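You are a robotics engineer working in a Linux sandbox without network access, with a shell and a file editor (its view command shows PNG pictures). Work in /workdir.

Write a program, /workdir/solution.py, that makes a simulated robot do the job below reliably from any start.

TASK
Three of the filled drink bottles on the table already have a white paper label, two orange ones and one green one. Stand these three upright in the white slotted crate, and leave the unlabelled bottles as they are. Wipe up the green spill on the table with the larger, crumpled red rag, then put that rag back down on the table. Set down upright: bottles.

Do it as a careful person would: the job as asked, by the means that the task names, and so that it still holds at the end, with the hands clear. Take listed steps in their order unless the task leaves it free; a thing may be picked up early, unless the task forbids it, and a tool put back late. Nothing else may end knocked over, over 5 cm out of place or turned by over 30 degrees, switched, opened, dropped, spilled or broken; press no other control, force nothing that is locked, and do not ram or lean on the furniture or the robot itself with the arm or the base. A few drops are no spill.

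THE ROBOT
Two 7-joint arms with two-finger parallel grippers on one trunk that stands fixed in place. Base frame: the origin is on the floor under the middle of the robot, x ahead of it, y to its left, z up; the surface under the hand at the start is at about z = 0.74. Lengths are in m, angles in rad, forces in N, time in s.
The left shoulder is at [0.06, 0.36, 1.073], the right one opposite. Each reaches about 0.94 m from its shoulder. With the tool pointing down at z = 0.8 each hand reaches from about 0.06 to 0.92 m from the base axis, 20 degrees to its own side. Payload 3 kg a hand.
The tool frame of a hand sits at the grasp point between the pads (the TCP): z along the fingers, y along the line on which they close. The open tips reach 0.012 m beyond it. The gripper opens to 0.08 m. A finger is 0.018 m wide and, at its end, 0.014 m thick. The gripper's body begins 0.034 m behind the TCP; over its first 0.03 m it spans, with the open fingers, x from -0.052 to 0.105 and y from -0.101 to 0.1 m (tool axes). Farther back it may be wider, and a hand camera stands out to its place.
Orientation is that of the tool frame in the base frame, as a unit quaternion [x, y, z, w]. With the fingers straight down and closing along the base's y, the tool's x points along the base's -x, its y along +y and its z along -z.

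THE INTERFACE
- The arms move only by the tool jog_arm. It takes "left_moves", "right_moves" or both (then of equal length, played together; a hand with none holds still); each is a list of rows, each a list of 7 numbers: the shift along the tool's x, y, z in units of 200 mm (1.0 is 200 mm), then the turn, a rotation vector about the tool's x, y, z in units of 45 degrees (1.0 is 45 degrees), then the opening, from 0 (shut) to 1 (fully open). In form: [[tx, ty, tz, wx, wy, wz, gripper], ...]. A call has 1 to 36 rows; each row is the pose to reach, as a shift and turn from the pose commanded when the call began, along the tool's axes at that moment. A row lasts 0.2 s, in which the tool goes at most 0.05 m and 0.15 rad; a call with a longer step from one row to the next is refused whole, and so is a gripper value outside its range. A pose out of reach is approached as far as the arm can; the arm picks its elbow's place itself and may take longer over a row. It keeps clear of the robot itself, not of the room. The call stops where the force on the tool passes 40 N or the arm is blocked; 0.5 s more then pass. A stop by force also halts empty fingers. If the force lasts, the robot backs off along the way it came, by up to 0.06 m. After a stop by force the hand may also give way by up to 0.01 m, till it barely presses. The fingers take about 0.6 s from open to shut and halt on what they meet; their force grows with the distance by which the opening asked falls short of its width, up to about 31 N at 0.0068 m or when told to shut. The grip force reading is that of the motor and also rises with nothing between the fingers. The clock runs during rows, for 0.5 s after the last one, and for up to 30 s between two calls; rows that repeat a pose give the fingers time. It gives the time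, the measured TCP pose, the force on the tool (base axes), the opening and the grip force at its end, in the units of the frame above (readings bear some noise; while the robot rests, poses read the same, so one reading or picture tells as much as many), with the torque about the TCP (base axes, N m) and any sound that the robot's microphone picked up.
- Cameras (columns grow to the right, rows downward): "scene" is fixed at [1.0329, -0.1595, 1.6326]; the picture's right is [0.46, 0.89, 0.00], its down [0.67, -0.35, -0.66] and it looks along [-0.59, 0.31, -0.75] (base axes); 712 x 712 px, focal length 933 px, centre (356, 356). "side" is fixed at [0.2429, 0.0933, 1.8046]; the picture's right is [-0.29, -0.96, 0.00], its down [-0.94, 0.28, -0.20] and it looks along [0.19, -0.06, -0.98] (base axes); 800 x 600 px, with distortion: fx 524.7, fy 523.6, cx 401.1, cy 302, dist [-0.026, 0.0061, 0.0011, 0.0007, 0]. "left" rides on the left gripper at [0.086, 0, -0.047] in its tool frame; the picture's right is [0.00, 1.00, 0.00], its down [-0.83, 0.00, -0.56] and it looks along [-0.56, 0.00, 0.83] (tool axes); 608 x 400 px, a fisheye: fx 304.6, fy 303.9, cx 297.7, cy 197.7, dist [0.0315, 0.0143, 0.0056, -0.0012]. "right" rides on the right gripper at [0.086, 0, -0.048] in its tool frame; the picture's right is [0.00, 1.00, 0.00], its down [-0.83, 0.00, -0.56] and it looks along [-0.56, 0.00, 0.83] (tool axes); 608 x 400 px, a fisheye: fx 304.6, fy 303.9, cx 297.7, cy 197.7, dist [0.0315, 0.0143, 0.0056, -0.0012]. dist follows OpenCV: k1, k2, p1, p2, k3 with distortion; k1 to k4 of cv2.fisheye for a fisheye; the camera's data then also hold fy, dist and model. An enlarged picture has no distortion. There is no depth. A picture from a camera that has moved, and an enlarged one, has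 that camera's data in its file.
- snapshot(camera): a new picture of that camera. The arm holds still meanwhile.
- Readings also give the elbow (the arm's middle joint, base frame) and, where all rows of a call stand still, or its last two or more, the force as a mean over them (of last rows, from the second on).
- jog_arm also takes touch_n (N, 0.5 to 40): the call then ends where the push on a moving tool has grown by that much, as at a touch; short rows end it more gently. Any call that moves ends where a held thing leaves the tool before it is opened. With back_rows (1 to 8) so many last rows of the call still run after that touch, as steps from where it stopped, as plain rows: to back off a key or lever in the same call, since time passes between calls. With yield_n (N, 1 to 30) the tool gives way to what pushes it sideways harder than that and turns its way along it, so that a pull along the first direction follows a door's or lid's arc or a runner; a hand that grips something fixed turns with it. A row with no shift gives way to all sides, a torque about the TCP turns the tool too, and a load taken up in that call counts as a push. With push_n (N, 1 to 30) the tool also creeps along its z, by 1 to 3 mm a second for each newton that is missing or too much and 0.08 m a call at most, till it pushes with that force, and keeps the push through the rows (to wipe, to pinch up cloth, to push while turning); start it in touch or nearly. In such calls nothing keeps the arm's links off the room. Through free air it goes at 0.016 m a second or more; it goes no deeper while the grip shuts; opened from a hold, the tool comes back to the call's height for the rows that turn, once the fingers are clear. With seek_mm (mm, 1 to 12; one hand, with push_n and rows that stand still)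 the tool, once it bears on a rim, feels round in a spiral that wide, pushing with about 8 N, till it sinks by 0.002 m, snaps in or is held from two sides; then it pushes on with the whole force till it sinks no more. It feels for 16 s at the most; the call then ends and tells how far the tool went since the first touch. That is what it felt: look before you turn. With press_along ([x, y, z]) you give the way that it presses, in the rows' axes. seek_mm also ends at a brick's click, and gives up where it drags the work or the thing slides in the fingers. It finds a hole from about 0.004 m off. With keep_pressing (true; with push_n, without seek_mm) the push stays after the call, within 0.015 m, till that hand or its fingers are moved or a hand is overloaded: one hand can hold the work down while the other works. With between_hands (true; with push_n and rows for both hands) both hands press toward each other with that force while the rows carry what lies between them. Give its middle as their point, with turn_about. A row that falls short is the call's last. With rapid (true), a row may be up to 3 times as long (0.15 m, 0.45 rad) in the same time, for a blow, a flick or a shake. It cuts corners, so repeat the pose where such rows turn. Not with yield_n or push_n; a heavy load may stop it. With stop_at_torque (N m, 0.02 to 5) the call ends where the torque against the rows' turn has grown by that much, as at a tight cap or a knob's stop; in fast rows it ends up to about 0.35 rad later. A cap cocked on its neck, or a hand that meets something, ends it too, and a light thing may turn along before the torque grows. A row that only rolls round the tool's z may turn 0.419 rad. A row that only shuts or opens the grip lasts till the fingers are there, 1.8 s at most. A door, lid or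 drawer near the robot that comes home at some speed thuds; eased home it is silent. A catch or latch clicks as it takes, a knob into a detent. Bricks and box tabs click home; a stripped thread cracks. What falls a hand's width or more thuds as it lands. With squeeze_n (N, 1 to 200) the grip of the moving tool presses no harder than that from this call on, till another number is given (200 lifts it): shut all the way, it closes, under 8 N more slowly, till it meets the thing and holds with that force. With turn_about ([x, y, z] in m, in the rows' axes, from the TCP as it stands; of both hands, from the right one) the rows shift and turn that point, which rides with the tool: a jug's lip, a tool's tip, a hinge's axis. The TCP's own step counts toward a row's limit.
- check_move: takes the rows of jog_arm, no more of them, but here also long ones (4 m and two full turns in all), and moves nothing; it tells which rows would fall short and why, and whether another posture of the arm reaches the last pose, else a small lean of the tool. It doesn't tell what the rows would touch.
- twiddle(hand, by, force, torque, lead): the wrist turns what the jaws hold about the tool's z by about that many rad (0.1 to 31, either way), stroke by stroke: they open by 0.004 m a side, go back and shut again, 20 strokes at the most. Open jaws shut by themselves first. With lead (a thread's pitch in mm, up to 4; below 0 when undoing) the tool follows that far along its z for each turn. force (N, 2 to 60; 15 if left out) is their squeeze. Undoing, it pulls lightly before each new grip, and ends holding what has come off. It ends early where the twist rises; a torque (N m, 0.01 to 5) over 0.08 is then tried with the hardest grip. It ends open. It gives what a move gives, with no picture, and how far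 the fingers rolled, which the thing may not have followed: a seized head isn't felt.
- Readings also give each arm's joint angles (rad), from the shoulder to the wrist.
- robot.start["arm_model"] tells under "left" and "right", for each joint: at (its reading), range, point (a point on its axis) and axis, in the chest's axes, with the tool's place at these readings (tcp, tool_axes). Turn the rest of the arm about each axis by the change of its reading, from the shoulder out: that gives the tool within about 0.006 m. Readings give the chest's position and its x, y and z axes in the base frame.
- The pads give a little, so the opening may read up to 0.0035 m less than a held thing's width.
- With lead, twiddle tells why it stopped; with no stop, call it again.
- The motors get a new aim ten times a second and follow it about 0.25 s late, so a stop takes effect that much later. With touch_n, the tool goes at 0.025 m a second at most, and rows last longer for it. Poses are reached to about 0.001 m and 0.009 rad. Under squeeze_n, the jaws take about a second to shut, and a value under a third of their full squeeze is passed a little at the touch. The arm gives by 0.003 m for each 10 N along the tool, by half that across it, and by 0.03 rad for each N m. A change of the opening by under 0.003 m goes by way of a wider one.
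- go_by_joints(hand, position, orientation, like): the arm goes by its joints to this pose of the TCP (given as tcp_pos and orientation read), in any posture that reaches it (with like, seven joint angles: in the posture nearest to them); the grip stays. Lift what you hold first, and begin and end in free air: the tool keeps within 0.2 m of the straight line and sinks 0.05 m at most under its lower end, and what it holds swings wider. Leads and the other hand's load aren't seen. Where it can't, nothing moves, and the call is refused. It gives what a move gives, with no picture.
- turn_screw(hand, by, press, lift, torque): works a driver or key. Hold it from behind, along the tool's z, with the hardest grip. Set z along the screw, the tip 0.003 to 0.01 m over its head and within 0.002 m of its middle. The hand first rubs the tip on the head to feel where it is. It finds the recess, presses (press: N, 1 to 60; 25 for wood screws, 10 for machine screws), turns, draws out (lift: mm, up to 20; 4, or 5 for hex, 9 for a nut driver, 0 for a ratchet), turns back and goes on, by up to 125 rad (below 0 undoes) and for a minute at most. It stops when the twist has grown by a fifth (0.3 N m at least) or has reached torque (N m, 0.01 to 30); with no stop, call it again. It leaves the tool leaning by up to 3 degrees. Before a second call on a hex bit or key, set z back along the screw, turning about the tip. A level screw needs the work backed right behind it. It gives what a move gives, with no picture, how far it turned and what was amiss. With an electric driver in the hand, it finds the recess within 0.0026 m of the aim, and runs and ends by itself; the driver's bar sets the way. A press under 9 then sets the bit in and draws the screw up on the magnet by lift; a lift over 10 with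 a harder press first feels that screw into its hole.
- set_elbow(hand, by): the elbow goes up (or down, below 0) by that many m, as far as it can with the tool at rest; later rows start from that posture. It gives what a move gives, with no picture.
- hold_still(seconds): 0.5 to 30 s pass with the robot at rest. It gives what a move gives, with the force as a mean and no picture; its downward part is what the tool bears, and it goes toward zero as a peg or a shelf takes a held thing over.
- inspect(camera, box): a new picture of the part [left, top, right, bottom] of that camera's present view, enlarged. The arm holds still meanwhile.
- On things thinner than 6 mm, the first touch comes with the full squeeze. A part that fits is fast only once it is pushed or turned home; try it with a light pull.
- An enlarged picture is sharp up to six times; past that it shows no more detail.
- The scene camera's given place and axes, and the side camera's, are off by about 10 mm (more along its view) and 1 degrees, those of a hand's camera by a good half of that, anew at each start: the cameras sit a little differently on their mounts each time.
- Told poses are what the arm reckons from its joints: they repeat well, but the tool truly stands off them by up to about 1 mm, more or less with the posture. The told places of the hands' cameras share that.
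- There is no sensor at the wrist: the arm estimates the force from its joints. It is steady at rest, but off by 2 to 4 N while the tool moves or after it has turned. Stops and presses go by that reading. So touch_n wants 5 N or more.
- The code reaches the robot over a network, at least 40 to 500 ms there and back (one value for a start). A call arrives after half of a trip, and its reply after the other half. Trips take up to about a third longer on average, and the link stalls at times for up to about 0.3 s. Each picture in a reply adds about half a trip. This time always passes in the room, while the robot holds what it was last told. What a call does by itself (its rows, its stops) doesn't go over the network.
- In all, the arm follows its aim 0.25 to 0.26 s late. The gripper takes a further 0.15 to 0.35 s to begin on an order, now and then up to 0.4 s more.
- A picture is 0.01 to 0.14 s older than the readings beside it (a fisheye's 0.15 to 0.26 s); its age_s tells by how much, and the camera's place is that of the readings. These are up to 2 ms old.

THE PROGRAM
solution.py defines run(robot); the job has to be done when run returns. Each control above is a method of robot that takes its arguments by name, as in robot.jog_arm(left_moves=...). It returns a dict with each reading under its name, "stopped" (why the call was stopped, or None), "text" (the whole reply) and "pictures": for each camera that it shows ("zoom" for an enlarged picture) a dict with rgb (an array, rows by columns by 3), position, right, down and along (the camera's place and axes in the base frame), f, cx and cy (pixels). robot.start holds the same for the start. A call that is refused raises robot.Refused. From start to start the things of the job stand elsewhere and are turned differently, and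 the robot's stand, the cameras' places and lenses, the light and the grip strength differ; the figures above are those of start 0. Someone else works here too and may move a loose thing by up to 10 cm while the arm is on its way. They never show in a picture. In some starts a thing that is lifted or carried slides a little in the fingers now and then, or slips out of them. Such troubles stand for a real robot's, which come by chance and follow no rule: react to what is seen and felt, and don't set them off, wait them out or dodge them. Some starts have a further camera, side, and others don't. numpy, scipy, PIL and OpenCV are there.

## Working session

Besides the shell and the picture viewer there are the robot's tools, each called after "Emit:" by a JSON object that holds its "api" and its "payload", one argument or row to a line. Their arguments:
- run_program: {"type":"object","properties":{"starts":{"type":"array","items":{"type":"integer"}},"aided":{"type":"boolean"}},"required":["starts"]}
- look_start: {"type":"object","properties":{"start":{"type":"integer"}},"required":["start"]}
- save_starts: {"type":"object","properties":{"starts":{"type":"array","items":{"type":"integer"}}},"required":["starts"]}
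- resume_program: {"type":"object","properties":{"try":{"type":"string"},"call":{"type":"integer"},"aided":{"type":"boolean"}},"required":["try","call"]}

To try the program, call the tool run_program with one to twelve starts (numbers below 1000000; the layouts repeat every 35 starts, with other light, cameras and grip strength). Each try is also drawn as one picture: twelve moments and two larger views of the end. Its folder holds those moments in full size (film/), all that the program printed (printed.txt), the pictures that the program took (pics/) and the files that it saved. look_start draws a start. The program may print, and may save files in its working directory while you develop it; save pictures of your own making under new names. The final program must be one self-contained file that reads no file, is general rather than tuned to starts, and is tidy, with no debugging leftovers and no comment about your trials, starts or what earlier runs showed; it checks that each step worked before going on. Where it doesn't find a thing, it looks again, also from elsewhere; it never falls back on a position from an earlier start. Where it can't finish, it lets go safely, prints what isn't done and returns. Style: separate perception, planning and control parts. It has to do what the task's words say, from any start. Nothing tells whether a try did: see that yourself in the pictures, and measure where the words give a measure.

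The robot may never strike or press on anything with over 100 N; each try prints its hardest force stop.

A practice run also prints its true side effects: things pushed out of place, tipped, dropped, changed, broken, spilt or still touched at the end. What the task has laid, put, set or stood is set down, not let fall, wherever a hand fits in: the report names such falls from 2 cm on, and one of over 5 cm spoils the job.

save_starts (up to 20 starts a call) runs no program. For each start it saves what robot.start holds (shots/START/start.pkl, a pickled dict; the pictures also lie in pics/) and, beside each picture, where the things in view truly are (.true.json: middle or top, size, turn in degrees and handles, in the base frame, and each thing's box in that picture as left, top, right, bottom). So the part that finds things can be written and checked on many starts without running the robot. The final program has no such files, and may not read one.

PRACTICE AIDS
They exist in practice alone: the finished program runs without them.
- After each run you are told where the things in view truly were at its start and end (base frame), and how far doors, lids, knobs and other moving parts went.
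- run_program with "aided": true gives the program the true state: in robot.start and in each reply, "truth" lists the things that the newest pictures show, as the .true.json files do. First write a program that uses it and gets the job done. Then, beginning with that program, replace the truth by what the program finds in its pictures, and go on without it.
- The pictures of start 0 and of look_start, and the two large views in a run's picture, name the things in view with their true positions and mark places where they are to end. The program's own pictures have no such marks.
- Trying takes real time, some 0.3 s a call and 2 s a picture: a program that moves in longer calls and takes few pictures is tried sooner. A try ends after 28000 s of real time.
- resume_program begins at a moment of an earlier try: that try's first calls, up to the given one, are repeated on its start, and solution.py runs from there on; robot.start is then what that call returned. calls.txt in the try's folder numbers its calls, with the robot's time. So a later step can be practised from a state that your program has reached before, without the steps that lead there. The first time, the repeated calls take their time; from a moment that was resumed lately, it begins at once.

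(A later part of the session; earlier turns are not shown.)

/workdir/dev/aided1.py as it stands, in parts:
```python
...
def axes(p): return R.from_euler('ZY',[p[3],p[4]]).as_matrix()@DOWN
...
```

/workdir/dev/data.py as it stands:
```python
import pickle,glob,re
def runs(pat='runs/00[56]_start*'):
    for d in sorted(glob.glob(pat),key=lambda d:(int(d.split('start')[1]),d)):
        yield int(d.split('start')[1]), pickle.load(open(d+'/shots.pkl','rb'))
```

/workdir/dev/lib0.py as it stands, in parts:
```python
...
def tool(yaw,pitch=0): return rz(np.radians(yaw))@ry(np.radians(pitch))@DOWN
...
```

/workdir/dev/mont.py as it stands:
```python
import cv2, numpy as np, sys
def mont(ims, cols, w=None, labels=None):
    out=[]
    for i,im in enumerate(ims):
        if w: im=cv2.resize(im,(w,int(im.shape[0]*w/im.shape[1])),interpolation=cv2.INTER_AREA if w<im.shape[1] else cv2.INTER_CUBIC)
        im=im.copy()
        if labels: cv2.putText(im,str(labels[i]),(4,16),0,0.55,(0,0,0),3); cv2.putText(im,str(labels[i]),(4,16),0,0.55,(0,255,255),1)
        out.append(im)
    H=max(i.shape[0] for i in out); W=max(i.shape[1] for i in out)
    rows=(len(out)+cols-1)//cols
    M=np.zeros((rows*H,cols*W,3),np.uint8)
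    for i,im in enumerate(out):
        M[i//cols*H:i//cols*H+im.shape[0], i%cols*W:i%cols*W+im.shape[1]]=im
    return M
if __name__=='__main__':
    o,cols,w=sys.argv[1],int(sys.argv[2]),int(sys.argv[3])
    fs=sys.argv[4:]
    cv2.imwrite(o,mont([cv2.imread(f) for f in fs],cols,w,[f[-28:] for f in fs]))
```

View /workdir/out/m1.png

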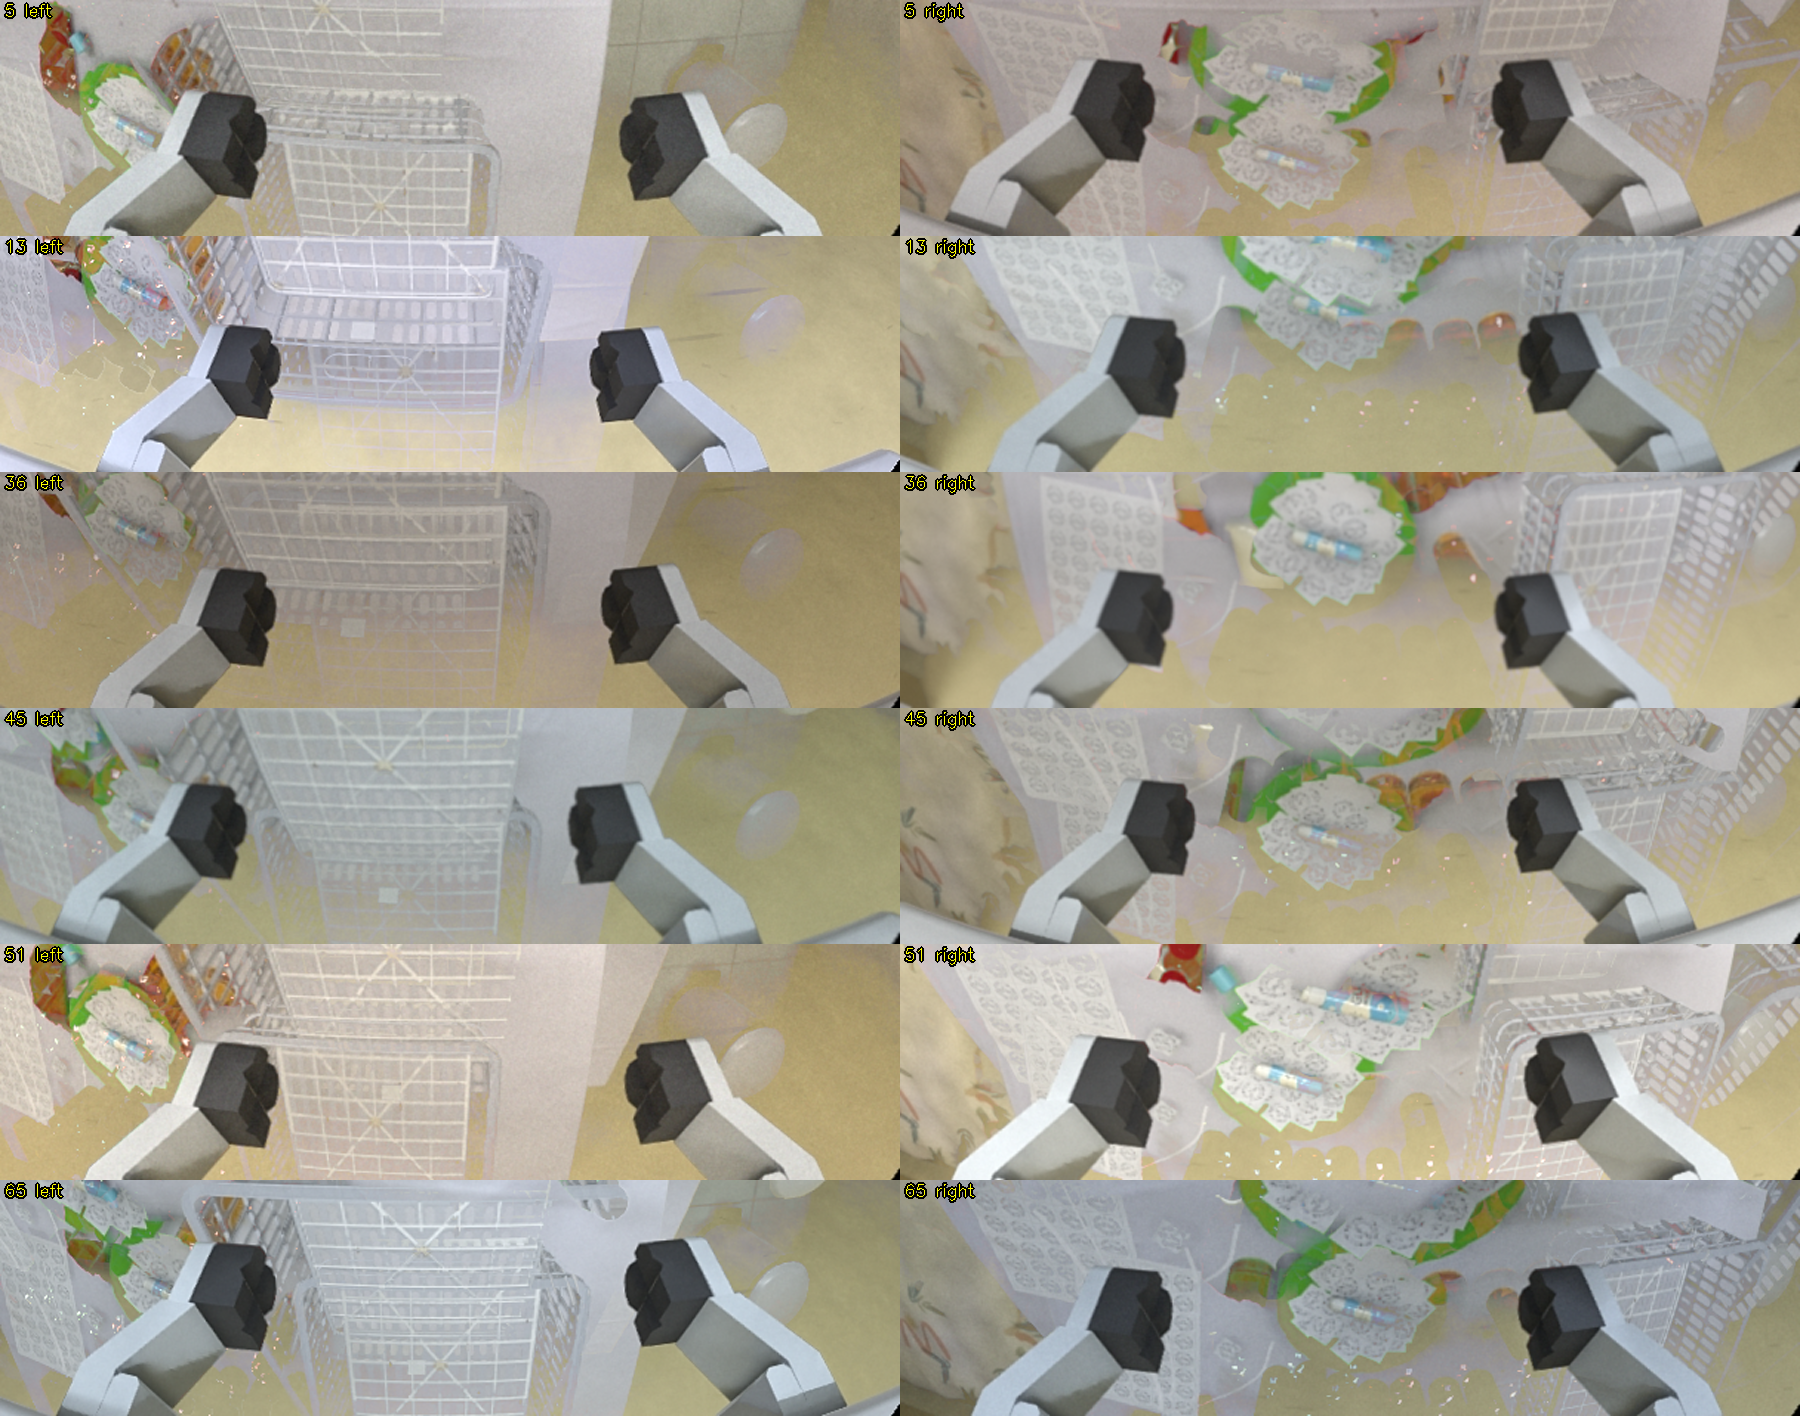

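```bash
cd /workdir; mkdir -p parts; cat > parts/a_head.py <<'E'
"""Stand the labelled bottles in the crate, wipe up the spill with the large rag, put the rag back.

The file has three parts. PERCEPTION turns pictures of the two hand cameras into places,
PLANNING turns places into tool poses, and CONTROL moves the arms and checks every step.

A tool pose is (x, y, z, yaw, pitch). The fingers always close along a level line. At yaw 0 and
pitch 0 they point straight down with the camera on the robot's side; a positive pitch raises
the camera's side. Yaw is not wrapped, so it also says which way round the wrist turns.
"""
import itertools
from dataclasses import dataclass, field

import cv2
import numpy as np
from scipy import ndimage
from scipy.optimize import least_squares
from scipy.spatial.transform import Rotation

deg = np.radians

# The things of the job (m).
TABLE_Z = 0.74
BOTTLE_HEIGHT, BOTTLE_RADIUS, SHOULDER_HEIGHT = 0.157, 0.0245, 0.125
CAP_HEIGHT, CAP_RADIUS = 0.018, 0.0165
LABEL_BAND = (0.038, 0.066)
LABELLED = {"orange": 2, "green": 1}
CRATE_RIM = np.array([0.2305, 0.1615])
CRATE_FLOOR = np.array([0.201, 0.132])
CRATE_HEIGHT, CRATE_FLOOR_HEIGHT, RIM_WIDTH, RIM_CORNER = 0.145, 0.005, 0.013, 0.035
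WORK_AREA = (0.12, 1.20, -0.70, 0.62)

# The robot (m).
HANDS = ("left", "right")
SIDE = {"left": 1.0, "right": -1.0}
FULL_OPENING, TIP_LENGTH = 0.08, 0.012
OPEN_PADS = np.array([[0.0, -0.0435, 0.0], [0.0, 0.0435, 0.0]])


def pose(xy, z, yaw=0.0, pitch=0.0):
    return np.array([xy[0], xy[1], z, yaw, pitch], float)


def at_height(tool, z):
    return pose(tool, z, tool[3], tool[4])


def tool_axes(tool):
    """The tool's x, y and z axes as the columns of a matrix."""
    cy, sy, cp, sp = np.cos(tool[3]), np.sin(tool[3]), np.cos(tool[4]), np.sin(tool[4])
    return np.array([[-cy * cp, -sy, -cy * sp], [-sy * cp, cy, -sy * sp], [sp, 0.0, -cp]])


def heading(angle):
    return np.stack([np.cos(angle), np.sin(angle)], -1)


def bearing(vector):
    return np.arctan2(vector[1], vector[0])


def wrap(angle):
    return (angle + np.pi) % (2 * np.pi) - np.pi


def length(vectors):
    return np.linalg.norm(vectors, axis=-1)


def lifted(xy, z):
    """Points of the plane, given their heights."""
    xy = np.asarray(xy, float)
    return np.stack(np.broadcast_arrays(xy[..., 0], xy[..., 1], z), -1)


E
cat > parts/b_view.py <<'E'
# ======================================================================================
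# PERCEPTION
# ======================================================================================

class Grid:
    """Square cells over a level rectangle; rows run along x, columns along y."""

    def __init__(self, area, cell):
        self.cell = cell
        self.origin = np.array([area[0], area[2]])
        self.xy = np.stack(np.meshgrid(np.arange(area[0], area[1], cell),
                                       np.arange(area[2], area[3], cell), indexing="ij"), -1)

    @classmethod
    def around(cls, xy, half, cell):
        return cls((xy[0] - half, xy[0] + half, xy[1] - half, xy[1] + half), cell)

    def disc(self, radius):
        steps = np.arange(-int(radius / self.cell), int(radius / self.cell) + 1) * self.cell
        return (np.hypot(steps[:, None], steps) <= radius).astype(np.uint8)

    def read(self, values, xy):
        """The values at these places; zero outside the grid."""
        index = np.moveaxis((np.atleast_2d(xy) - self.origin) / self.cell, -1, 0)
        return ndimage.map_coordinates(values, index, order=1, output=np.float32)

    def blobs(self, mask, least_area):
        """The connected parts of a mask, largest first."""
        count, names, stats, _ = cv2.connectedComponentsWithStats(mask.astype(np.uint8))
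        areas = stats[:, cv2.CC_STAT_AREA] * self.cell ** 2
        return [names == i for i in sorted(range(1, count), key=lambda i: -areas[i])
                if areas[i] >= least_area]


def to_pixels(picture, points):
    """Pixels of points that are given in the camera's own axes."""
    x, y, z = np.moveaxis(points, -1, 0)
    radius = np.hypot(x, y) + 1e-9
    angle = np.minimum(np.arctan2(radius, z), 1.5)
    k = picture.get("dist")
    if picture.get("model") == "fisheye":
        a2 = angle * angle
        spread = angle * (1 + a2 * (k[0] + a2 * (k[1] + a2 * (k[2] + a2 * k[3]))))
    else:
        spread = np.tan(angle)
        if k is not None:
            s2 = np.minimum(spread * spread, 4.0)
            spread = spread * (1 + s2 * (k[0] + s2 * k[1]))
    return np.stack([picture["cx"] + picture["f"] * x * spread / radius,
                     picture["cy"] + picture.get("fy", picture["f"]) * y * spread / radius], -1)


@dataclass
class Shot:
    """A hand camera's picture with the hand's readings at that moment."""
    picture: dict
    tcp: np.ndarray
    tool_axes: np.ndarray
    opening: float

    @property
    def camera_axes(self):
        return np.array([self.picture[name] for name in ("right", "down", "along")], float)


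def calibrate_mount(shots):
    """How a camera truly sits on its hand (turn, place of the TCP), from where it sees the pads.

    The open pads are the only thing that stays dark in every picture.
    """
    shot = shots[0]
    told_tcp = shot.camera_axes @ (shot.tcp - shot.picture["position"])
    pads = OPEN_PADS @ (shot.camera_axes @ shot.tool_axes).T
    light = cv2.blur(np.max([s.picture["rgb"] for s in shots], 0).max(-1), (3, 3))
    dark = cv2.morphologyEx((light < 0.6 * np.median(light)).astype(np.uint8),
                            cv2.MORPH_OPEN, np.ones((7, 7), np.uint8))
    _, _, stats, middles = cv2.connectedComponentsWithStats(dark)
    middles = middles[1:][stats[1:, cv2.CC_STAT_AREA] > (0.12 * shot.picture["f"]) ** 2]
    expected = to_pixels(shot.picture, pads + told_tcp)
    misses = length(middles[None] - expected[:, None])
    if len(middles) < 2 or misses.min(1).max() > 0.25 * shot.picture["f"]:
        return np.eye(3), told_tcp
    seen = middles[misses.argmin(1)]

    def mount(change):
        return Rotation.from_rotvec(change[:3] * 0.006).as_matrix(), told_tcp + change[3:] * 0.004

    def residuals(change):
        turn, tcp = mount(change)
        miss = to_pixels(shot.picture, (pads + tcp) @ turn.T) - seen
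        return np.concatenate([miss.ravel() / 0.5, change])

    return mount(least_squares(residuals, np.zeros(6)).x)


class View:
    """A calibrated picture; its colours are scaled so that the tablecloth is (1, 1, 1)."""

    def __init__(self, shot, mount):
        turn, tcp = mount
        self.picture = shot.picture
        self.position = shot.tcp - tcp @ shot.camera_axes
        self.axes = turn @ shot.camera_axes
        self.clear = self._unhidden(shot)
        self.colour = self._balanced(cv2.GaussianBlur(shot.picture["rgb"].astype(np.float32),
                                                      (0, 0), 0.6))

    def _unhidden(self, shot):
        """1 where the picture shows the room, 0 on the own hand and at the border."""
        mask = np.zeros(shot.picture["rgb"].shape[:2], np.float32)
        mask[2:-2, 2:-2] = 1.0
        inner = shot.opening / 2 - 0.002
        parts = [((-0.03, 0.02), (y, y + 0.02), (-0.045, -0.034))
                 for y in np.arange(-0.11, 0.1, 0.02)]
        for sign in (-1, 1):
            parts.append(((-0.011, 0.011), (sign * inner, sign * (inner + 0.019)), (-0.012, 0.014)))
            parts.append(((-0.012, 0.012), (sign * inner, sign * (inner + 0.031)), (-0.04, -0.008)))
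        for part in parts:
            corners = np.array(list(itertools.product(*part))) @ shot.tool_axes.T + shot.tcp
            cv2.fillConvexPoly(mask, cv2.convexHull(self.project(corners).astype(np.int32)), 0.0)
        return mask

    def _balanced(self, rgb):
        cloth, seen = self.sample(lifted(Grid((0.3, 1.0, -0.5, 0.4), 0.008).xy, TABLE_Z), rgb)
        cloth = cloth[seen] if seen.sum() > 200 else rgb[::8, ::8].reshape(-1, 3)
        pale = cloth[(cloth.min(1) > 0.68 * cloth.max(1)) & (cloth.min(1) > 50)]
        return rgb / np.maximum(np.median(pale if len(pale) > 50 else cloth, 0), 1.0)

    def project(self, points):
        return to_pixels(self.picture, (points - self.position) @ self.axes.T)

    def read(self, pixels, image=None):
        """The colours at a two-dimensional array of pixels, and which of them show the room."""
        pixels = pixels.astype(np.float32)
        values = cv2.remap(self.colour if image is None else image, pixels, None, cv2.INTER_LINEAR)
        return values, cv2.remap(self.clear, pixels, None, cv2.INTER_LINEAR) > 0.99

    def sample(self, points, image=None):
        return self.read(self.project(points), image)


def ramp(value, low, high):
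    return np.clip((value - low) / (high - low), 0.0, 1.0)


def channels(colour):
    """Red, green, blue, the largest of them and the smallest."""
    red, green, blue = np.moveaxis(colour, -1, 0)
    return (red, green, blue, np.maximum(np.maximum(red, green), blue),
            np.minimum(np.minimum(red, green), blue))


def blackness(colour):
    *_, most, least = channels(colour)
    return ramp(most + 1.5 * (most - least), 0.75, 0.45)


def is_orange(colour):
    red, green, blue, _, _ = channels(colour)
    return (red > 0.35) & (blue < 0.68 * red) & (green > 0.33 * red) & (green < 0.86 * red)


def is_green(colour):
    red, green, blue, _, _ = channels(colour)
    return (green > 0.15) & (red < 0.8 * green) & (blue < 0.72 * green)


def is_red(colour):
    red, green, blue, _, _ = channels(colour)
    return (red > 0.1) & (green < 0.3 * red + 0.03) & (blue < 0.38 * red + 0.03)


def is_pale(colour):
    *_, most, least = channels(colour)
    return (least > 0.4) & (least > 0.76 * most)


def fit_cap(view, xy, floor=TABLE_Z):
    """The place of a standing bottle near xy, from its cap's outline; None if none fits."""
    rings = np.concatenate([lifted(CAP_RADIUS * heading(deg(np.arange(0, 360, 6))), z)
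                            for z in floor + BOTTLE_HEIGHT - np.array([0.001, CAP_HEIGHT])])
    normals = heading(deg(np.arange(0, 360, 9)))

    def outline(place):
        pixels = view.project(rings + lifted(place, 0.0))
        return pixels[(pixels @ normals.T).argmax(0)]

    xy = np.array(xy, float)
    for search in (0.6, 0.35, 0.25):
        points = outline(xy)
        radius = length(points - points.mean(0)).min()
        steps = np.linspace(-1, 1, 41) * max(search * radius, 4.0)
        colours, seen = view.read(points[:, None] + steps[:, None] * normals[:, None])
        black = blackness(colours)
        fall = -ndimage.gaussian_filter1d(black, 2.0, axis=1, order=1, mode="nearest")
        usable = seen.all(1) & (black[:, :8].mean(1) > 0.5) & (black.min(1) < 0.4)
        if usable.sum() < 12:
            return None
        edges = points + steps[fall.argmax(1), None] * normals

        def residuals(guess):
            return (((edges - outline(guess[:2] / 1000)) * normals).sum(1) - guess[2])[usable]

        fit = least_squares(lambda guess: np.append(residuals(guess), guess[2]),
                            [*(1000 * xy), 0.0], loss="soft_l1", f_scale=0.7, max_nfev=15)
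        xy = fit.x[:2] / 1000
    on_outline = np.abs(residuals(fit.x)) < max(1.2, 0.06 * radius)
    right_size = abs(fit.x[2]) < 1.5 + 0.08 * radius
    return xy if on_outline.sum() >= 18 and right_size else None


E
cat > dev/build.sh <<'E'
cd /workdir; cat parts/*.py > dev/sol.py
E
sh dev/build.sh; cat > dev/t_cal.py <<'E'
import sys,cv2,numpy as np,time
sys.path.insert(0,'dev')
import sol
from sol import *
from data import runs
def shot(c,p,st): return Shot(p,np.array(st[c+'_tcp_pos']),Rotation.from_quat(st[c+'_orientation']).as_matrix(),st[c+'_opening'])
def load(S,tags=None):
    M={h:calibrate_mount([shot(c,p,st) for tag,c,p,st,tr in S if c==h and tag in('start','near','far')]) for h in HANDS}
    return [(tag,c,View(shot(c,p,st),M[c]),st,tr) for tag,c,p,st,tr in S if c in HANDS and (tags is None or tag in tags)]
if __name__=='__main__':
  DATA=list(runs())
  def ev(pad,tags,verbose=False):
    sol.OPEN_PADS[:]=[[pad[0],-pad[1],pad[2]],[pad[0],pad[1],pad[2]]]
    E={}
    for s,S in DATA:
        for tag,c,v,st,tr in load(S,tags):
            for t in tr:
                if t['name']!='labelled bottle': continue
                xy=np.array(t['centre'][:2]); fl=t['foot_top_z'][0]
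                if tag=='hover' and length(xy-st[c+'_tcp_pos'][:2])>.02: continue
                if not v.sample(lifted(xy+.025*heading(np.arange(8.)[None]),fl+.15))[1].all(): continue
                f=fit_cap(v,xy+[.003,-.003],fl)
                A=Rotation.from_quat(st[c+'_orientation']).as_matrix(); ey=A[:2,1]; ex=np.array([-ey[1],ey[0]])
                E.setdefault(tag,[]).append([np.nan]*2 if f is None else [(f-xy)@ex*1e3,(f-xy)@ey*1e3])
    for k,e in E.items():
        e=np.array(e); print(pad,k,len(e),'fail',np.isnan(e[:,0]).sum(),'mean',np.nanmean(e,0).round(2),'sd',np.nanstd(e,0).round(2),'max',np.nanmax(abs(e),0).round(1))
  for pad in ([0,.0435,0],[0,.0445,0.002],[0.001,.0455,0.003]):
    ev(pad,('hover','near','far','placed'))
    d=[]
    for s,S in DATA:
        for h in HANDS:
            sh=[shot(c,p,st) for tag,c,p,st,tr in S if c==h and tag in('start','near','far')]
            d.append(calibrate_mount(sh)[1]-sh[0].camera_axes@(sh[0].tcp-sh[0].picture['position']))
    print('shift',np.mean(d,0).round(4),np.std(d,0).round(4))
E
python3 dev/t_cal.py
```

```text
[0, 0.0435, 0] near 58 fail 0 mean [-1.7  -1.12] sd [2.51 2.15] max [7.8 6.3]
[0, 0.0435, 0] far 31 fail 0 mean [-2.83 -1.24] sd [3.39 2.94] max [9. 9.]
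[0, 0.0435, 0] hover 42 fail 0 mean [-4.32 -0.33] sd [1.06 0.47] max [7.5 1. ]
[0, 0.0435, 0] placed 104 fail 0 mean [-3.06 -0.65] sd [2.23 1.6 ] max [8.9 7.7]
shift [-0.0002 -0.0036 -0.0015] [0.003  0.003  0.0068]
[0, 0.0445, 0.002] near 58 fail 0 mean [ 0.51 -1.13] sd [2.5  2.19] max [5.7 6.4]
[0, 0.0445, 0.002] far 31 fail 0 mean [-0.52 -1.2 ] sd [3.4  2.75] max [7.2 8.7]
[0, 0.0445, 0.002] hover 42 fail 0 mean [-1.86 -0.32] sd [0.99 0.45] max [4.9 1. ]
[0, 0.0445, 0.002] placed 105 fail 0 mean [-0.71 -0.56] sd [2.27 1.54] max [9.6 6.9]
shift [-0.0002 -0.0015 -0.0012] [0.0031 0.0031 0.0069]
[0.001, 0.0455, 0.003] near 57 fail 0 mean [ 3.03 -0.78] sd [2.51 2.57] max [8.5 7.5]
[0.001, 0.0455, 0.003] far 31 fail 0 mean [ 2.33 -1.23] sd [3.4  2.89] max [10.  9.]
[0.001, 0.0455, 0.003] hover 42 fail 0 mean [ 0.83 -0.32] sd [1.   0.43] max [2.9 1. ]
[0.001, 0.0455, 0.003] placed 106 fail 0 mean [ 2.09 -0.61] sd [2.27 1.59] max [12.6  7.3]
shift [-0.0002  0.0007  0.0005] [0.0031 0.0032 0.0071]
```

```bash
cd /workdir; python3 - <<'E'
s=open('parts/a_head.py').read()
s=s.replace("[[0.0, -0.0435, 0.0], [0.0, 0.0435, 0.0]]","[[0.0007, -0.0452, 0.0026], [0.0007, 0.0452, 0.0026]]")
open('parts/a_head.py','w').write(s)
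s=open('parts/b_view.py').read()
s=s.replace('''    return np.stack([picture["cx"] + picture["f"] * x * spread / radius,
                     picture["cy"] + picture.get("fy", picture["f"]) * y * spread / radius], -1)''','''    column = picture["cx"] + picture["f"] * x * spread / radius
    row = picture["cy"] + picture.get("fy", picture["f"]) * y * spread / radius
    return np.stack([column, row], -1) - 0.5''')
open('parts/b_view.py','w').write(s)
E
sh dev/build.sh; cat > dev/t_ortho.py <<'E'
from t_cal import *
from mont import mont
ims=[];lb=[]
for s,S in runs():
    if s not in (7,36,51,13): continue
    for tag,c,v,st,tr in load(S,('far','near')):
        if (tag,c)==('near','right'): continue
        cr=[t for t in tr if t['name']=='white crate'][0]['top']
        g=Grid((cr[0]-.27,cr[0]+.27,cr[1]-.2,cr[1]+.2),0.00125)
        col,seen=v.sample(lifted(g.xy,.885))
        im=np.clip(col*190*(.5+.5*seen[...,None]),0,255).astype(np.uint8)[...,::-1].copy()
        for sx in(-1,0,1):
            for sy in (-1,0,1):
                cv2.circle(im,(int((.2+sy*.1615)/.00125),int((.27+sx*.2305)/.00125)),2,(0,0,255),-1)
        ims.append(im); lb.append(f'{s} {tag} {c}')
cv2.imwrite('out/m1.png',mont(ims,6,None,lb))
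E
python3 dev/t_ortho.py
```

```text
(no output)
```

View /workdir/out/m1.png

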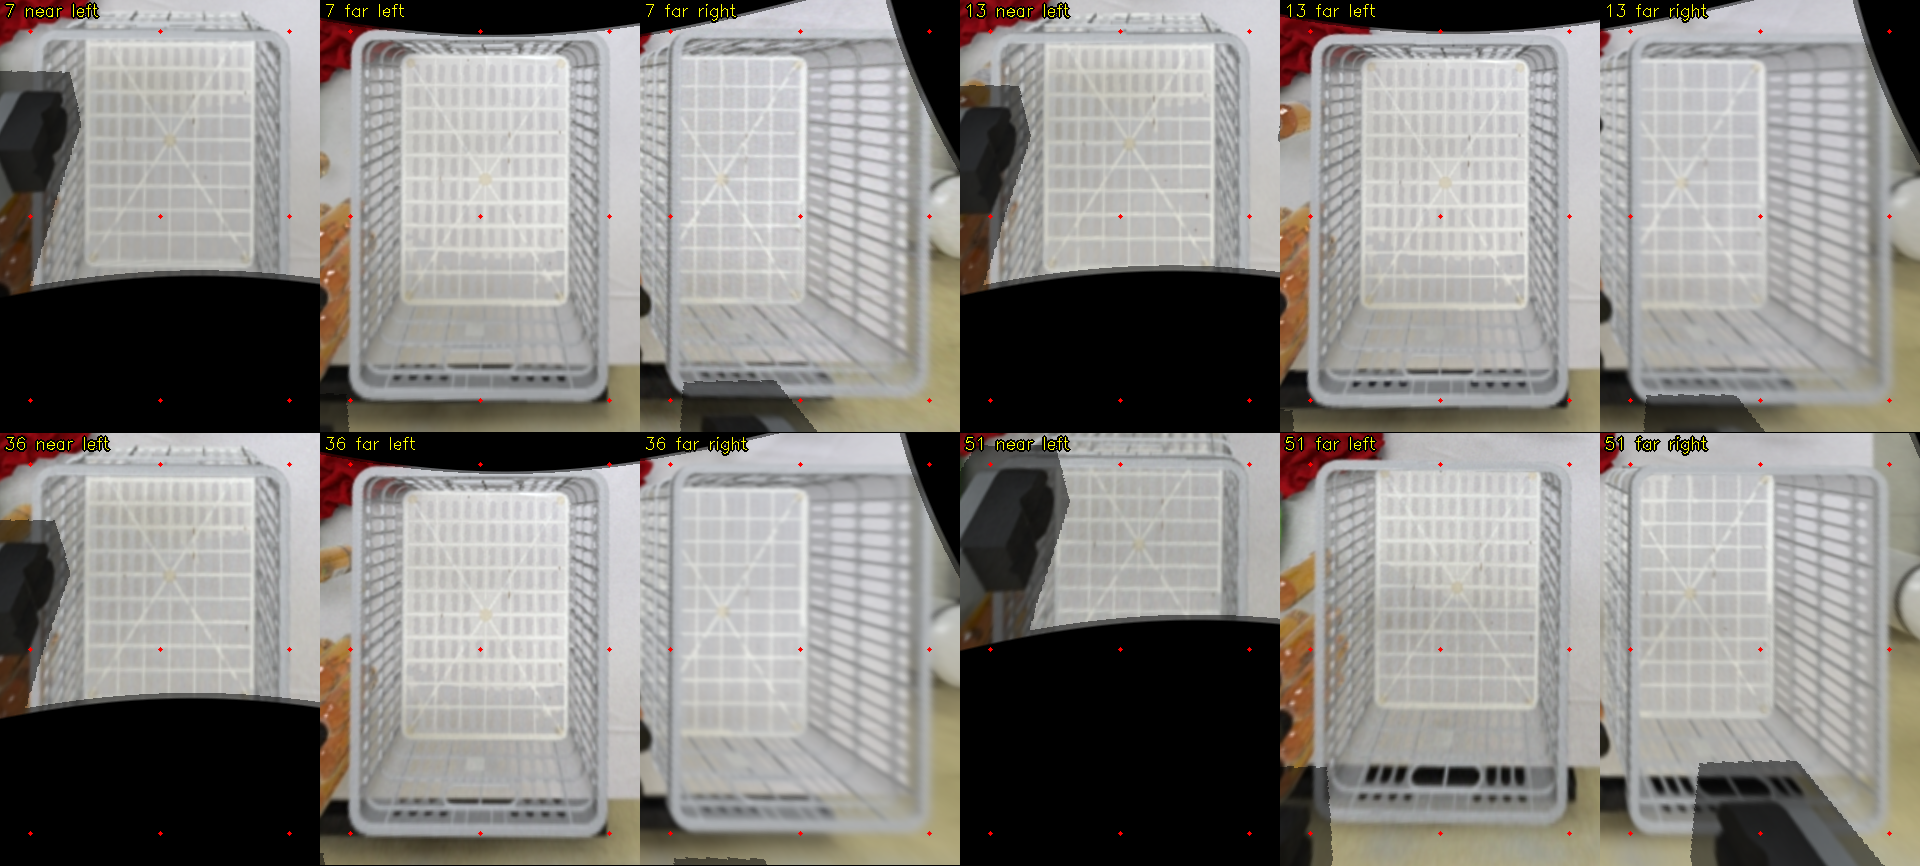

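```bash
cd /workdir; cat > parts/c_things.py <<'E'
@dataclass(eq=False)
class Bottle:
    xy: np.ndarray
    colour: str
    floor: float = TABLE_Z


@dataclass
class Crate:
    xy: np.ndarray
    yaw: float

    @property
    def axes(self):
        return heading(self.yaw + deg([0, 90]))

    def outside(self, xy, height=CRATE_HEIGHT):
        """How far places lie outside the sloping wall at this height; below zero inside."""
        shrink = (CRATE_RIM - CRATE_FLOOR)[0] * 0.5 * (1 - np.clip(height / CRATE_HEIGHT, 0, 1))
        over = np.abs((xy - self.xy) @ self.axes.T) - CRATE_RIM + RIM_CORNER
        return length(np.maximum(over, 0)) + np.minimum(over.max(-1), 0) - RIM_CORNER + shrink

    def sides(self, half_size):
        """Points along the straight sides of a rectangle round the middle, and their normals."""
        points, normals = [], []
        for axis, sign in itertools.product((0, 1), (-1, 1)):
            along = np.linspace(-1, 1, 50)[:, None] * (half_size[1 - axis] - RIM_CORNER)
            points.append(sign * half_size[axis] * self.axes[axis] + along * self.axes[1 - axis])
            normals.append(np.full(50, self.yaw + axis * np.pi / 2))
        return self.xy + np.concatenate(points), np.concatenate(normals)


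def fuse(views, grid, z, feature):
    """The mean of a feature over the views that see each cell, and how many do."""
    total, count = 0.0, 0.0
    for view in views:
        colour, seen = view.sample(lifted(grid.xy, z))
        seen = cv2.erode(seen.astype(np.float32), np.ones((5, 5), np.uint8))
        total, count = total + feature(colour) * seen, count + seen
    return (total / np.maximum(count, 1.0)).astype(np.float32), count


def crate_features(colour):
    """Edge direction (two maps, by the doubled angle), edge strength and paleness."""
    light = np.log(colour.mean(-1) + 0.1)
    slope = cv2.Scharr(light, -1, 0, 1) / 32 + 1j * cv2.Scharr(light, -1, 1, 0) / 32
    strength = np.abs(slope) / (np.abs(slope) + 0.015)
    direction = strength * np.exp(2j * np.angle(slope))
    return np.array([direction.real, direction.imag, strength, is_pale(colour)])


def find_crate(views, near=None):
    """The crate, by its rim: a smooth pale band between two edges, with slots just inside."""
    grid = Grid(WORK_AREA, 0.003) if near is None else Grid.around(near.xy, 0.42, 0.003)
    maps, count = fuse(views, grid, TABLE_Z + CRATE_HEIGHT, crate_features)
    cosine, sine, strength, pale = maps
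    known = (count > 0).astype(np.float32)
    maps = [cv2.GaussianBlur(m, (0, 0), 0.7)
            for m in (cosine, sine, known * (pale - 0.6 - strength), known * (strength - 0.3))]

    def template(crate):
        """For each map, the points that count and their weights."""
        outer, normals = crate.sides(CRATE_RIM)
        edges = np.concatenate([outer, crate.sides(CRATE_RIM - RIM_WIDTH)[0]])
        doubled, share = np.tile(2 * normals, 2), 1.0 / len(outer)
        return [(edges, share * np.cos(doubled)), (edges, share * np.sin(doubled)),
                (crate.sides(CRATE_RIM - RIM_WIDTH / 2)[0], share),
                (crate.sides(CRATE_RIM - 2 * RIM_WIDTH)[0], share)]

    def score(crate):
        return sum((grid.read(m, points) * weights).sum()
                   for m, (points, weights) in zip(maps, template(crate)))

    def best_at(yaw):
        half, scores = int(length(CRATE_RIM) / grid.cell), 0.0
        for m, (points, weights) in zip(maps, template(Crate(np.zeros(2), yaw))):
            kernel = np.zeros((2 * half + 1, 2 * half + 1), np.float32)
            np.add.at(kernel, tuple(np.rint(points / grid.cell).astype(int).T + half), weights)
            scores = scores + cv2.filter2D(m, -1, kernel, borderType=cv2.BORDER_CONSTANT)
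        return Crate(grid.xy.reshape(-1, 2)[scores.argmax()], yaw)

    yaws = deg(np.arange(-90, 90, 2)) if near is None else near.yaw + deg(np.arange(-20, 21, 2))
    crate = max(map(best_at, yaws), key=score)
    for step in (1.0, 1.0, 0.5, 0.5, 0.25):
        crate = max((Crate(crate.xy + 0.002 * step * np.array([dx, dy]),
                           crate.yaw + deg(0.6) * step * turn)
                     for dx, dy, turn in itertools.product((0, -1, 1), repeat=3)), key=score)
    crate.score = score(crate)
    return crate if score(crate) > 0.3 else None


def hidden(camera, points, bottles, crate):
    """Which of the points (n by 3) have a bottle or the crate's wall before them."""
    rise = camera[2] - points[:, 2]
    slant = (camera[:2] - points[:, :2]) / rise[:, None]
    blocked = np.zeros(len(points), bool)
    if bottles:
        apart = np.array([b.xy for b in bottles])[:, None] - points[:, :2]
        closest = (apart * slant).sum(-1) / ((slant * slant).sum(-1) + 1e-9)
        for top, radius in ((SHOULDER_HEIGHT, BOTTLE_RADIUS), (BOTTLE_HEIGHT, CAP_RADIUS)):
            climb = np.clip(closest, 0.0, TABLE_Z + top + 0.005 - points[:, 2])
            blocked |= (length(apart - climb[..., None] * slant) < radius + 0.003).any(0)
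    if crate is not None:
        at_rim = points[:, :2] + (TABLE_Z + CRATE_HEIGHT - points[:, 2:]) * slant
        inside = crate.outside(points[:, :2]) < 0
        nearest = np.min([crate.outside(points[:, :2] + share * (at_rim - points[:, :2]))
                          for share in (0.5, 0.75, 1.0)], 0)
        blocked |= np.where(inside, crate.outside(at_rim) > -RIM_WIDTH - 0.008, nearest < 0.01)
    return blocked


def drink_colour(views, xy, others, crate):
    """The colour of the drink under a cap, or None where there is none."""
    body = lifted(xy, TABLE_Z + np.linspace(0.05, 0.12, 8))
    body = np.concatenate([body + lifted(0.02 * heading(a), 0.0) for a in deg([0, 90, 180, 270])])
    orange = green = total = 0.0
    for view in views:
        colour, seen = view.sample(body[None])
        weight = seen * np.where(hidden(view.position, body, others, crate), 0.1, 1.0)
        weight = weight * (1 - 0.8 * blackness(colour))
        orange += (weight * is_orange(colour)).sum()
        green += (weight * is_green(colour)).sum()
        total += weight.sum()
    if orange + green <= 0.3 * total:
        return None
    return "orange" if orange > green else "green"


def find_bottles(views, crate, grid=None):
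    """Standing bottles: black discs at the caps' height in all views, with a drink below."""
    grid = grid or Grid(WORK_AREA, 0.003)
    black, count = fuse(views, grid, TABLE_Z + BOTTLE_HEIGHT - CAP_HEIGHT / 3, blackness)
    inner, outer = (cv2.filter2D(black, -1, disc / disc.sum())
                    for disc in (grid.disc(0.8 * CAP_RADIUS), grid.disc(1.7 * CAP_RADIUS)))
    score = np.where(inner > 0.7, inner - outer, 0.0)
    places = []
    while score.max() > 0.2:
        xy = grid.xy.reshape(-1, 2)[score.argmax()]
        score[length(grid.xy - xy) < 1.6 * BOTTLE_RADIUS] = 0.0
        in_crate = crate is not None and crate.outside(xy) < 0
        places.append(Bottle(xy, None, TABLE_Z + in_crate * CRATE_FLOOR_HEIGHT))
    for bottle in places:
        bottle.colour = drink_colour(views, bottle.xy, [b for b in places if b is not bottle], crate)
    return [bottle for bottle in places if bottle.colour]


E
sh dev/build.sh; cat > dev/t_map.py <<'E'
from t_cal import *
from mont import mont
ims=[];lb=[]
for s,S in runs():
    L=load(S,('start','far','near')); V=[l[2] for l in L]; tr=L[0][4]
    t0=time.time(); cr=find_crate(V); t1=time.time(); B=find_bottles(V,cr); t2=time.time()
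    T=[t for t in tr if t['name']=='white crate'][0]
    c1=find_crate(V[4:5],cr)
    print(s,'crate err',((cr.xy-T['top'][:2])*1e3).round(1),np.degrees(cr.yaw).round(1),round(cr.score,2),'single',((c1.xy-T['top'][:2])*1e3).round(1),round(c1.score,2),'n',len(B),sum(b.colour=='green' for b in B),'t %.1f %.1f'%(t1-t0,t2-t1),end=' ')
    for t in tr:
        if t['name']=='labelled bottle':
            b=min(B,key=lambda b:length(b.xy-t['centre'][:2])); print(b.colour,(length(b.xy-t['centre'][:2])*1e3).round(1),end=' ')
    print()
    g=Grid(WORK_AREA,.003); bl,_=fuse(V,g,.891,blackness)
    im=cv2.cvtColor((bl*255).astype(np.uint8),cv2.COLOR_GRAY2BGR)
    for b in B: cv2.circle(im,tuple(((b.xy-g.origin)/g.cell)[::-1].astype(int).tolist()),7,(0,255,0) if b.colour=='green' else (0,140,255),1)
    ims.append(im);lb.append(s)
cv2.imwrite('out/m1.png',mont(ims[:12],4,None,lb))
E
python3 dev/t_map.py
```

```text
5 crate err [-14.    3.5] -0.4 1.16 single [-10.   3.] 1.23 n 27 9 t 2.0 0.4 orange 3.0 green 4.5 orange 4.5 
7 crate err [-4.  0.] -0.3 1.34 single [-2.5 -1. ] 1.49 n 28 8 t 2.0 0.4 orange 3.2 green 5.0 orange 1.4 
13 crate err [ 2.  -0.5] -0.2 1.34 single [ 3.5 -2. ] 1.59 n 27 8 t 1.9 0.4 orange 6.3 green 4.0 orange 4.2 
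29 crate err [-7. -3.] -0.6 1.18 single [-8.5 -4. ] 1.35 n 28 9 t 1.9 0.3 orange 5.8 green 3.6 orange 7.6 
36 crate err [-1.  0.] -0.4 1.31 single [ 1.  -0.5] 1.49 n 29 9 t 2.0 0.3 orange 3.0 green 1.4 orange 3.2 
38 crate err [-1.5  0.5] -0.4 1.15 single [3.  0.5] 1.36 n 27 8 t 2.0 0.4 orange 5.0 green 4.2 orange 1.0 
45 crate err [-2.   3.5] 0.4 1.36 single [-1.  4.] 1.51 n 29 7 t 2.0 0.4 orange 2.0 green 5.1 orange 4.2 
46 crate err [-8.  -4.5] -0.9 1.25 single [ 5.5 -4.5] 1.41 n 29 10 t 2.0 0.4 orange 5.8 green 7.1 orange 2.0 
49 crate err [-6.   0.5] -0.3 1.23 single [-5. -1.] 1.35 n 27 8 t 2.0 0.4 orange 3.2 green 5.0 orange 7.2 
51 crate err [-16.   1.] -0.3 1.14 single [-5.   2.5] 1.28 n 30 9 t 2.1 0.3 orange 3.6 green 3.6 orange 6.3 
53 crate err [-5.5 -1.5] -0.4 1.38 single [-6. -1.] 1.41 n 29 9 t 2.0 0.4 orange 4.1 green 6.4 orange 2.8 
61 crate err [ 0. -4.] -0.6 1.28 single [ 0.5 -3.5] 1.48 n 30 10 t 2.1 0.4 orange 4.5 green 4.5 orange 2.2 
65 crate err [ 2.  -1.5] 0.0 1.23 single [2.5 0. ] 1.53 n 27 8 t 2.0 0.4 orange 1.4 green 4.2 orange 0.0 
68 crate err [-7.5 -1.5] -0.3 1.14 single [-8. -2.] 1.36 n 30 9 t 2.1 0.3 orange 5.8 green 8.5 orange 7.1 
```

View /workdir/out/m1.png

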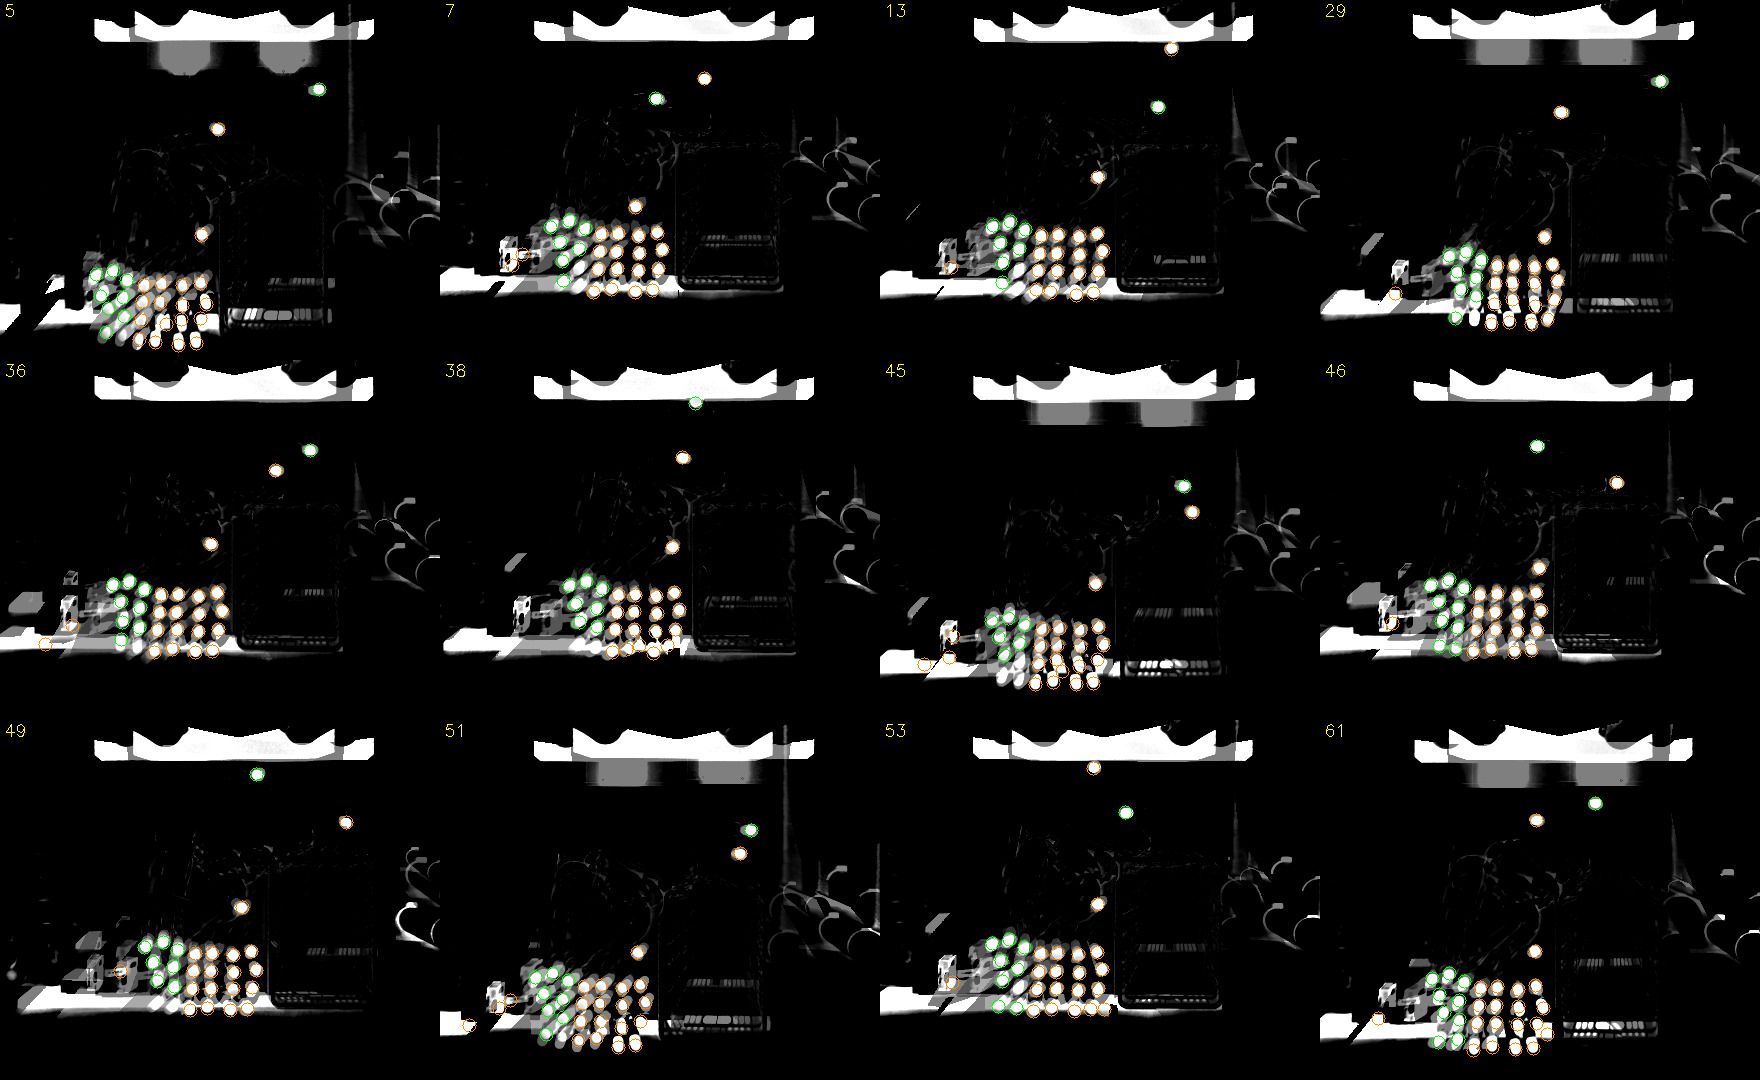

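```bash
cd /workdir; cat > dev/t_unwrap.py <<'E'
from t_cal import *
from mont import mont
ims=[];lb=[]
for s,S in runs():
    if s not in (5,7,13,36,45,51,65,68): continue
    for tag,c,v,st,tr in load(S,('start','far','near','label','hover')):
        for t in tr:
            if t['name']!='labelled bottle' or t['foot_top_z'][0]>.742: continue
            xy=np.array(t['centre'][:2]); d=v.position[:2]-xy
            la=deg(t['yaw']-90); rel=wrap(la-bearing(d))
            el=np.degrees(np.arctan2(v.position[2]-.79,length(d)))
            if el>72 or abs(rel)>deg(100): continue
            f=fit_cap(v,xy)
            if f is None: continue
            a=bearing(d)+deg(np.arange(-100,101,1.25)); z=np.arange(.14,-0.005,-.001)
            P=lifted((f+BOTTLE_RADIUS*heading(a))[None],TABLE_Z+z[:,None])
            col,seen=v.sample(P)
            if seen.mean()<.9: continue
            im=np.clip(col*190,0,255).astype(np.uint8)[...,::-1].copy()
            for zz in (.04,.08): im[int((.14-zz)*1000),::6]=(255,0,0)
            ims.append(im); lb.append('%d e%d r%d d%d'%(s,el,np.degrees(rel),100*length(v.position-[*xy,.79])))
print(len(ims))
cv2.imwrite('out/m1.png',mont(ims[:72],12,None,lb))
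E
python3 dev/t_unwrap.py
```

```text
60
```

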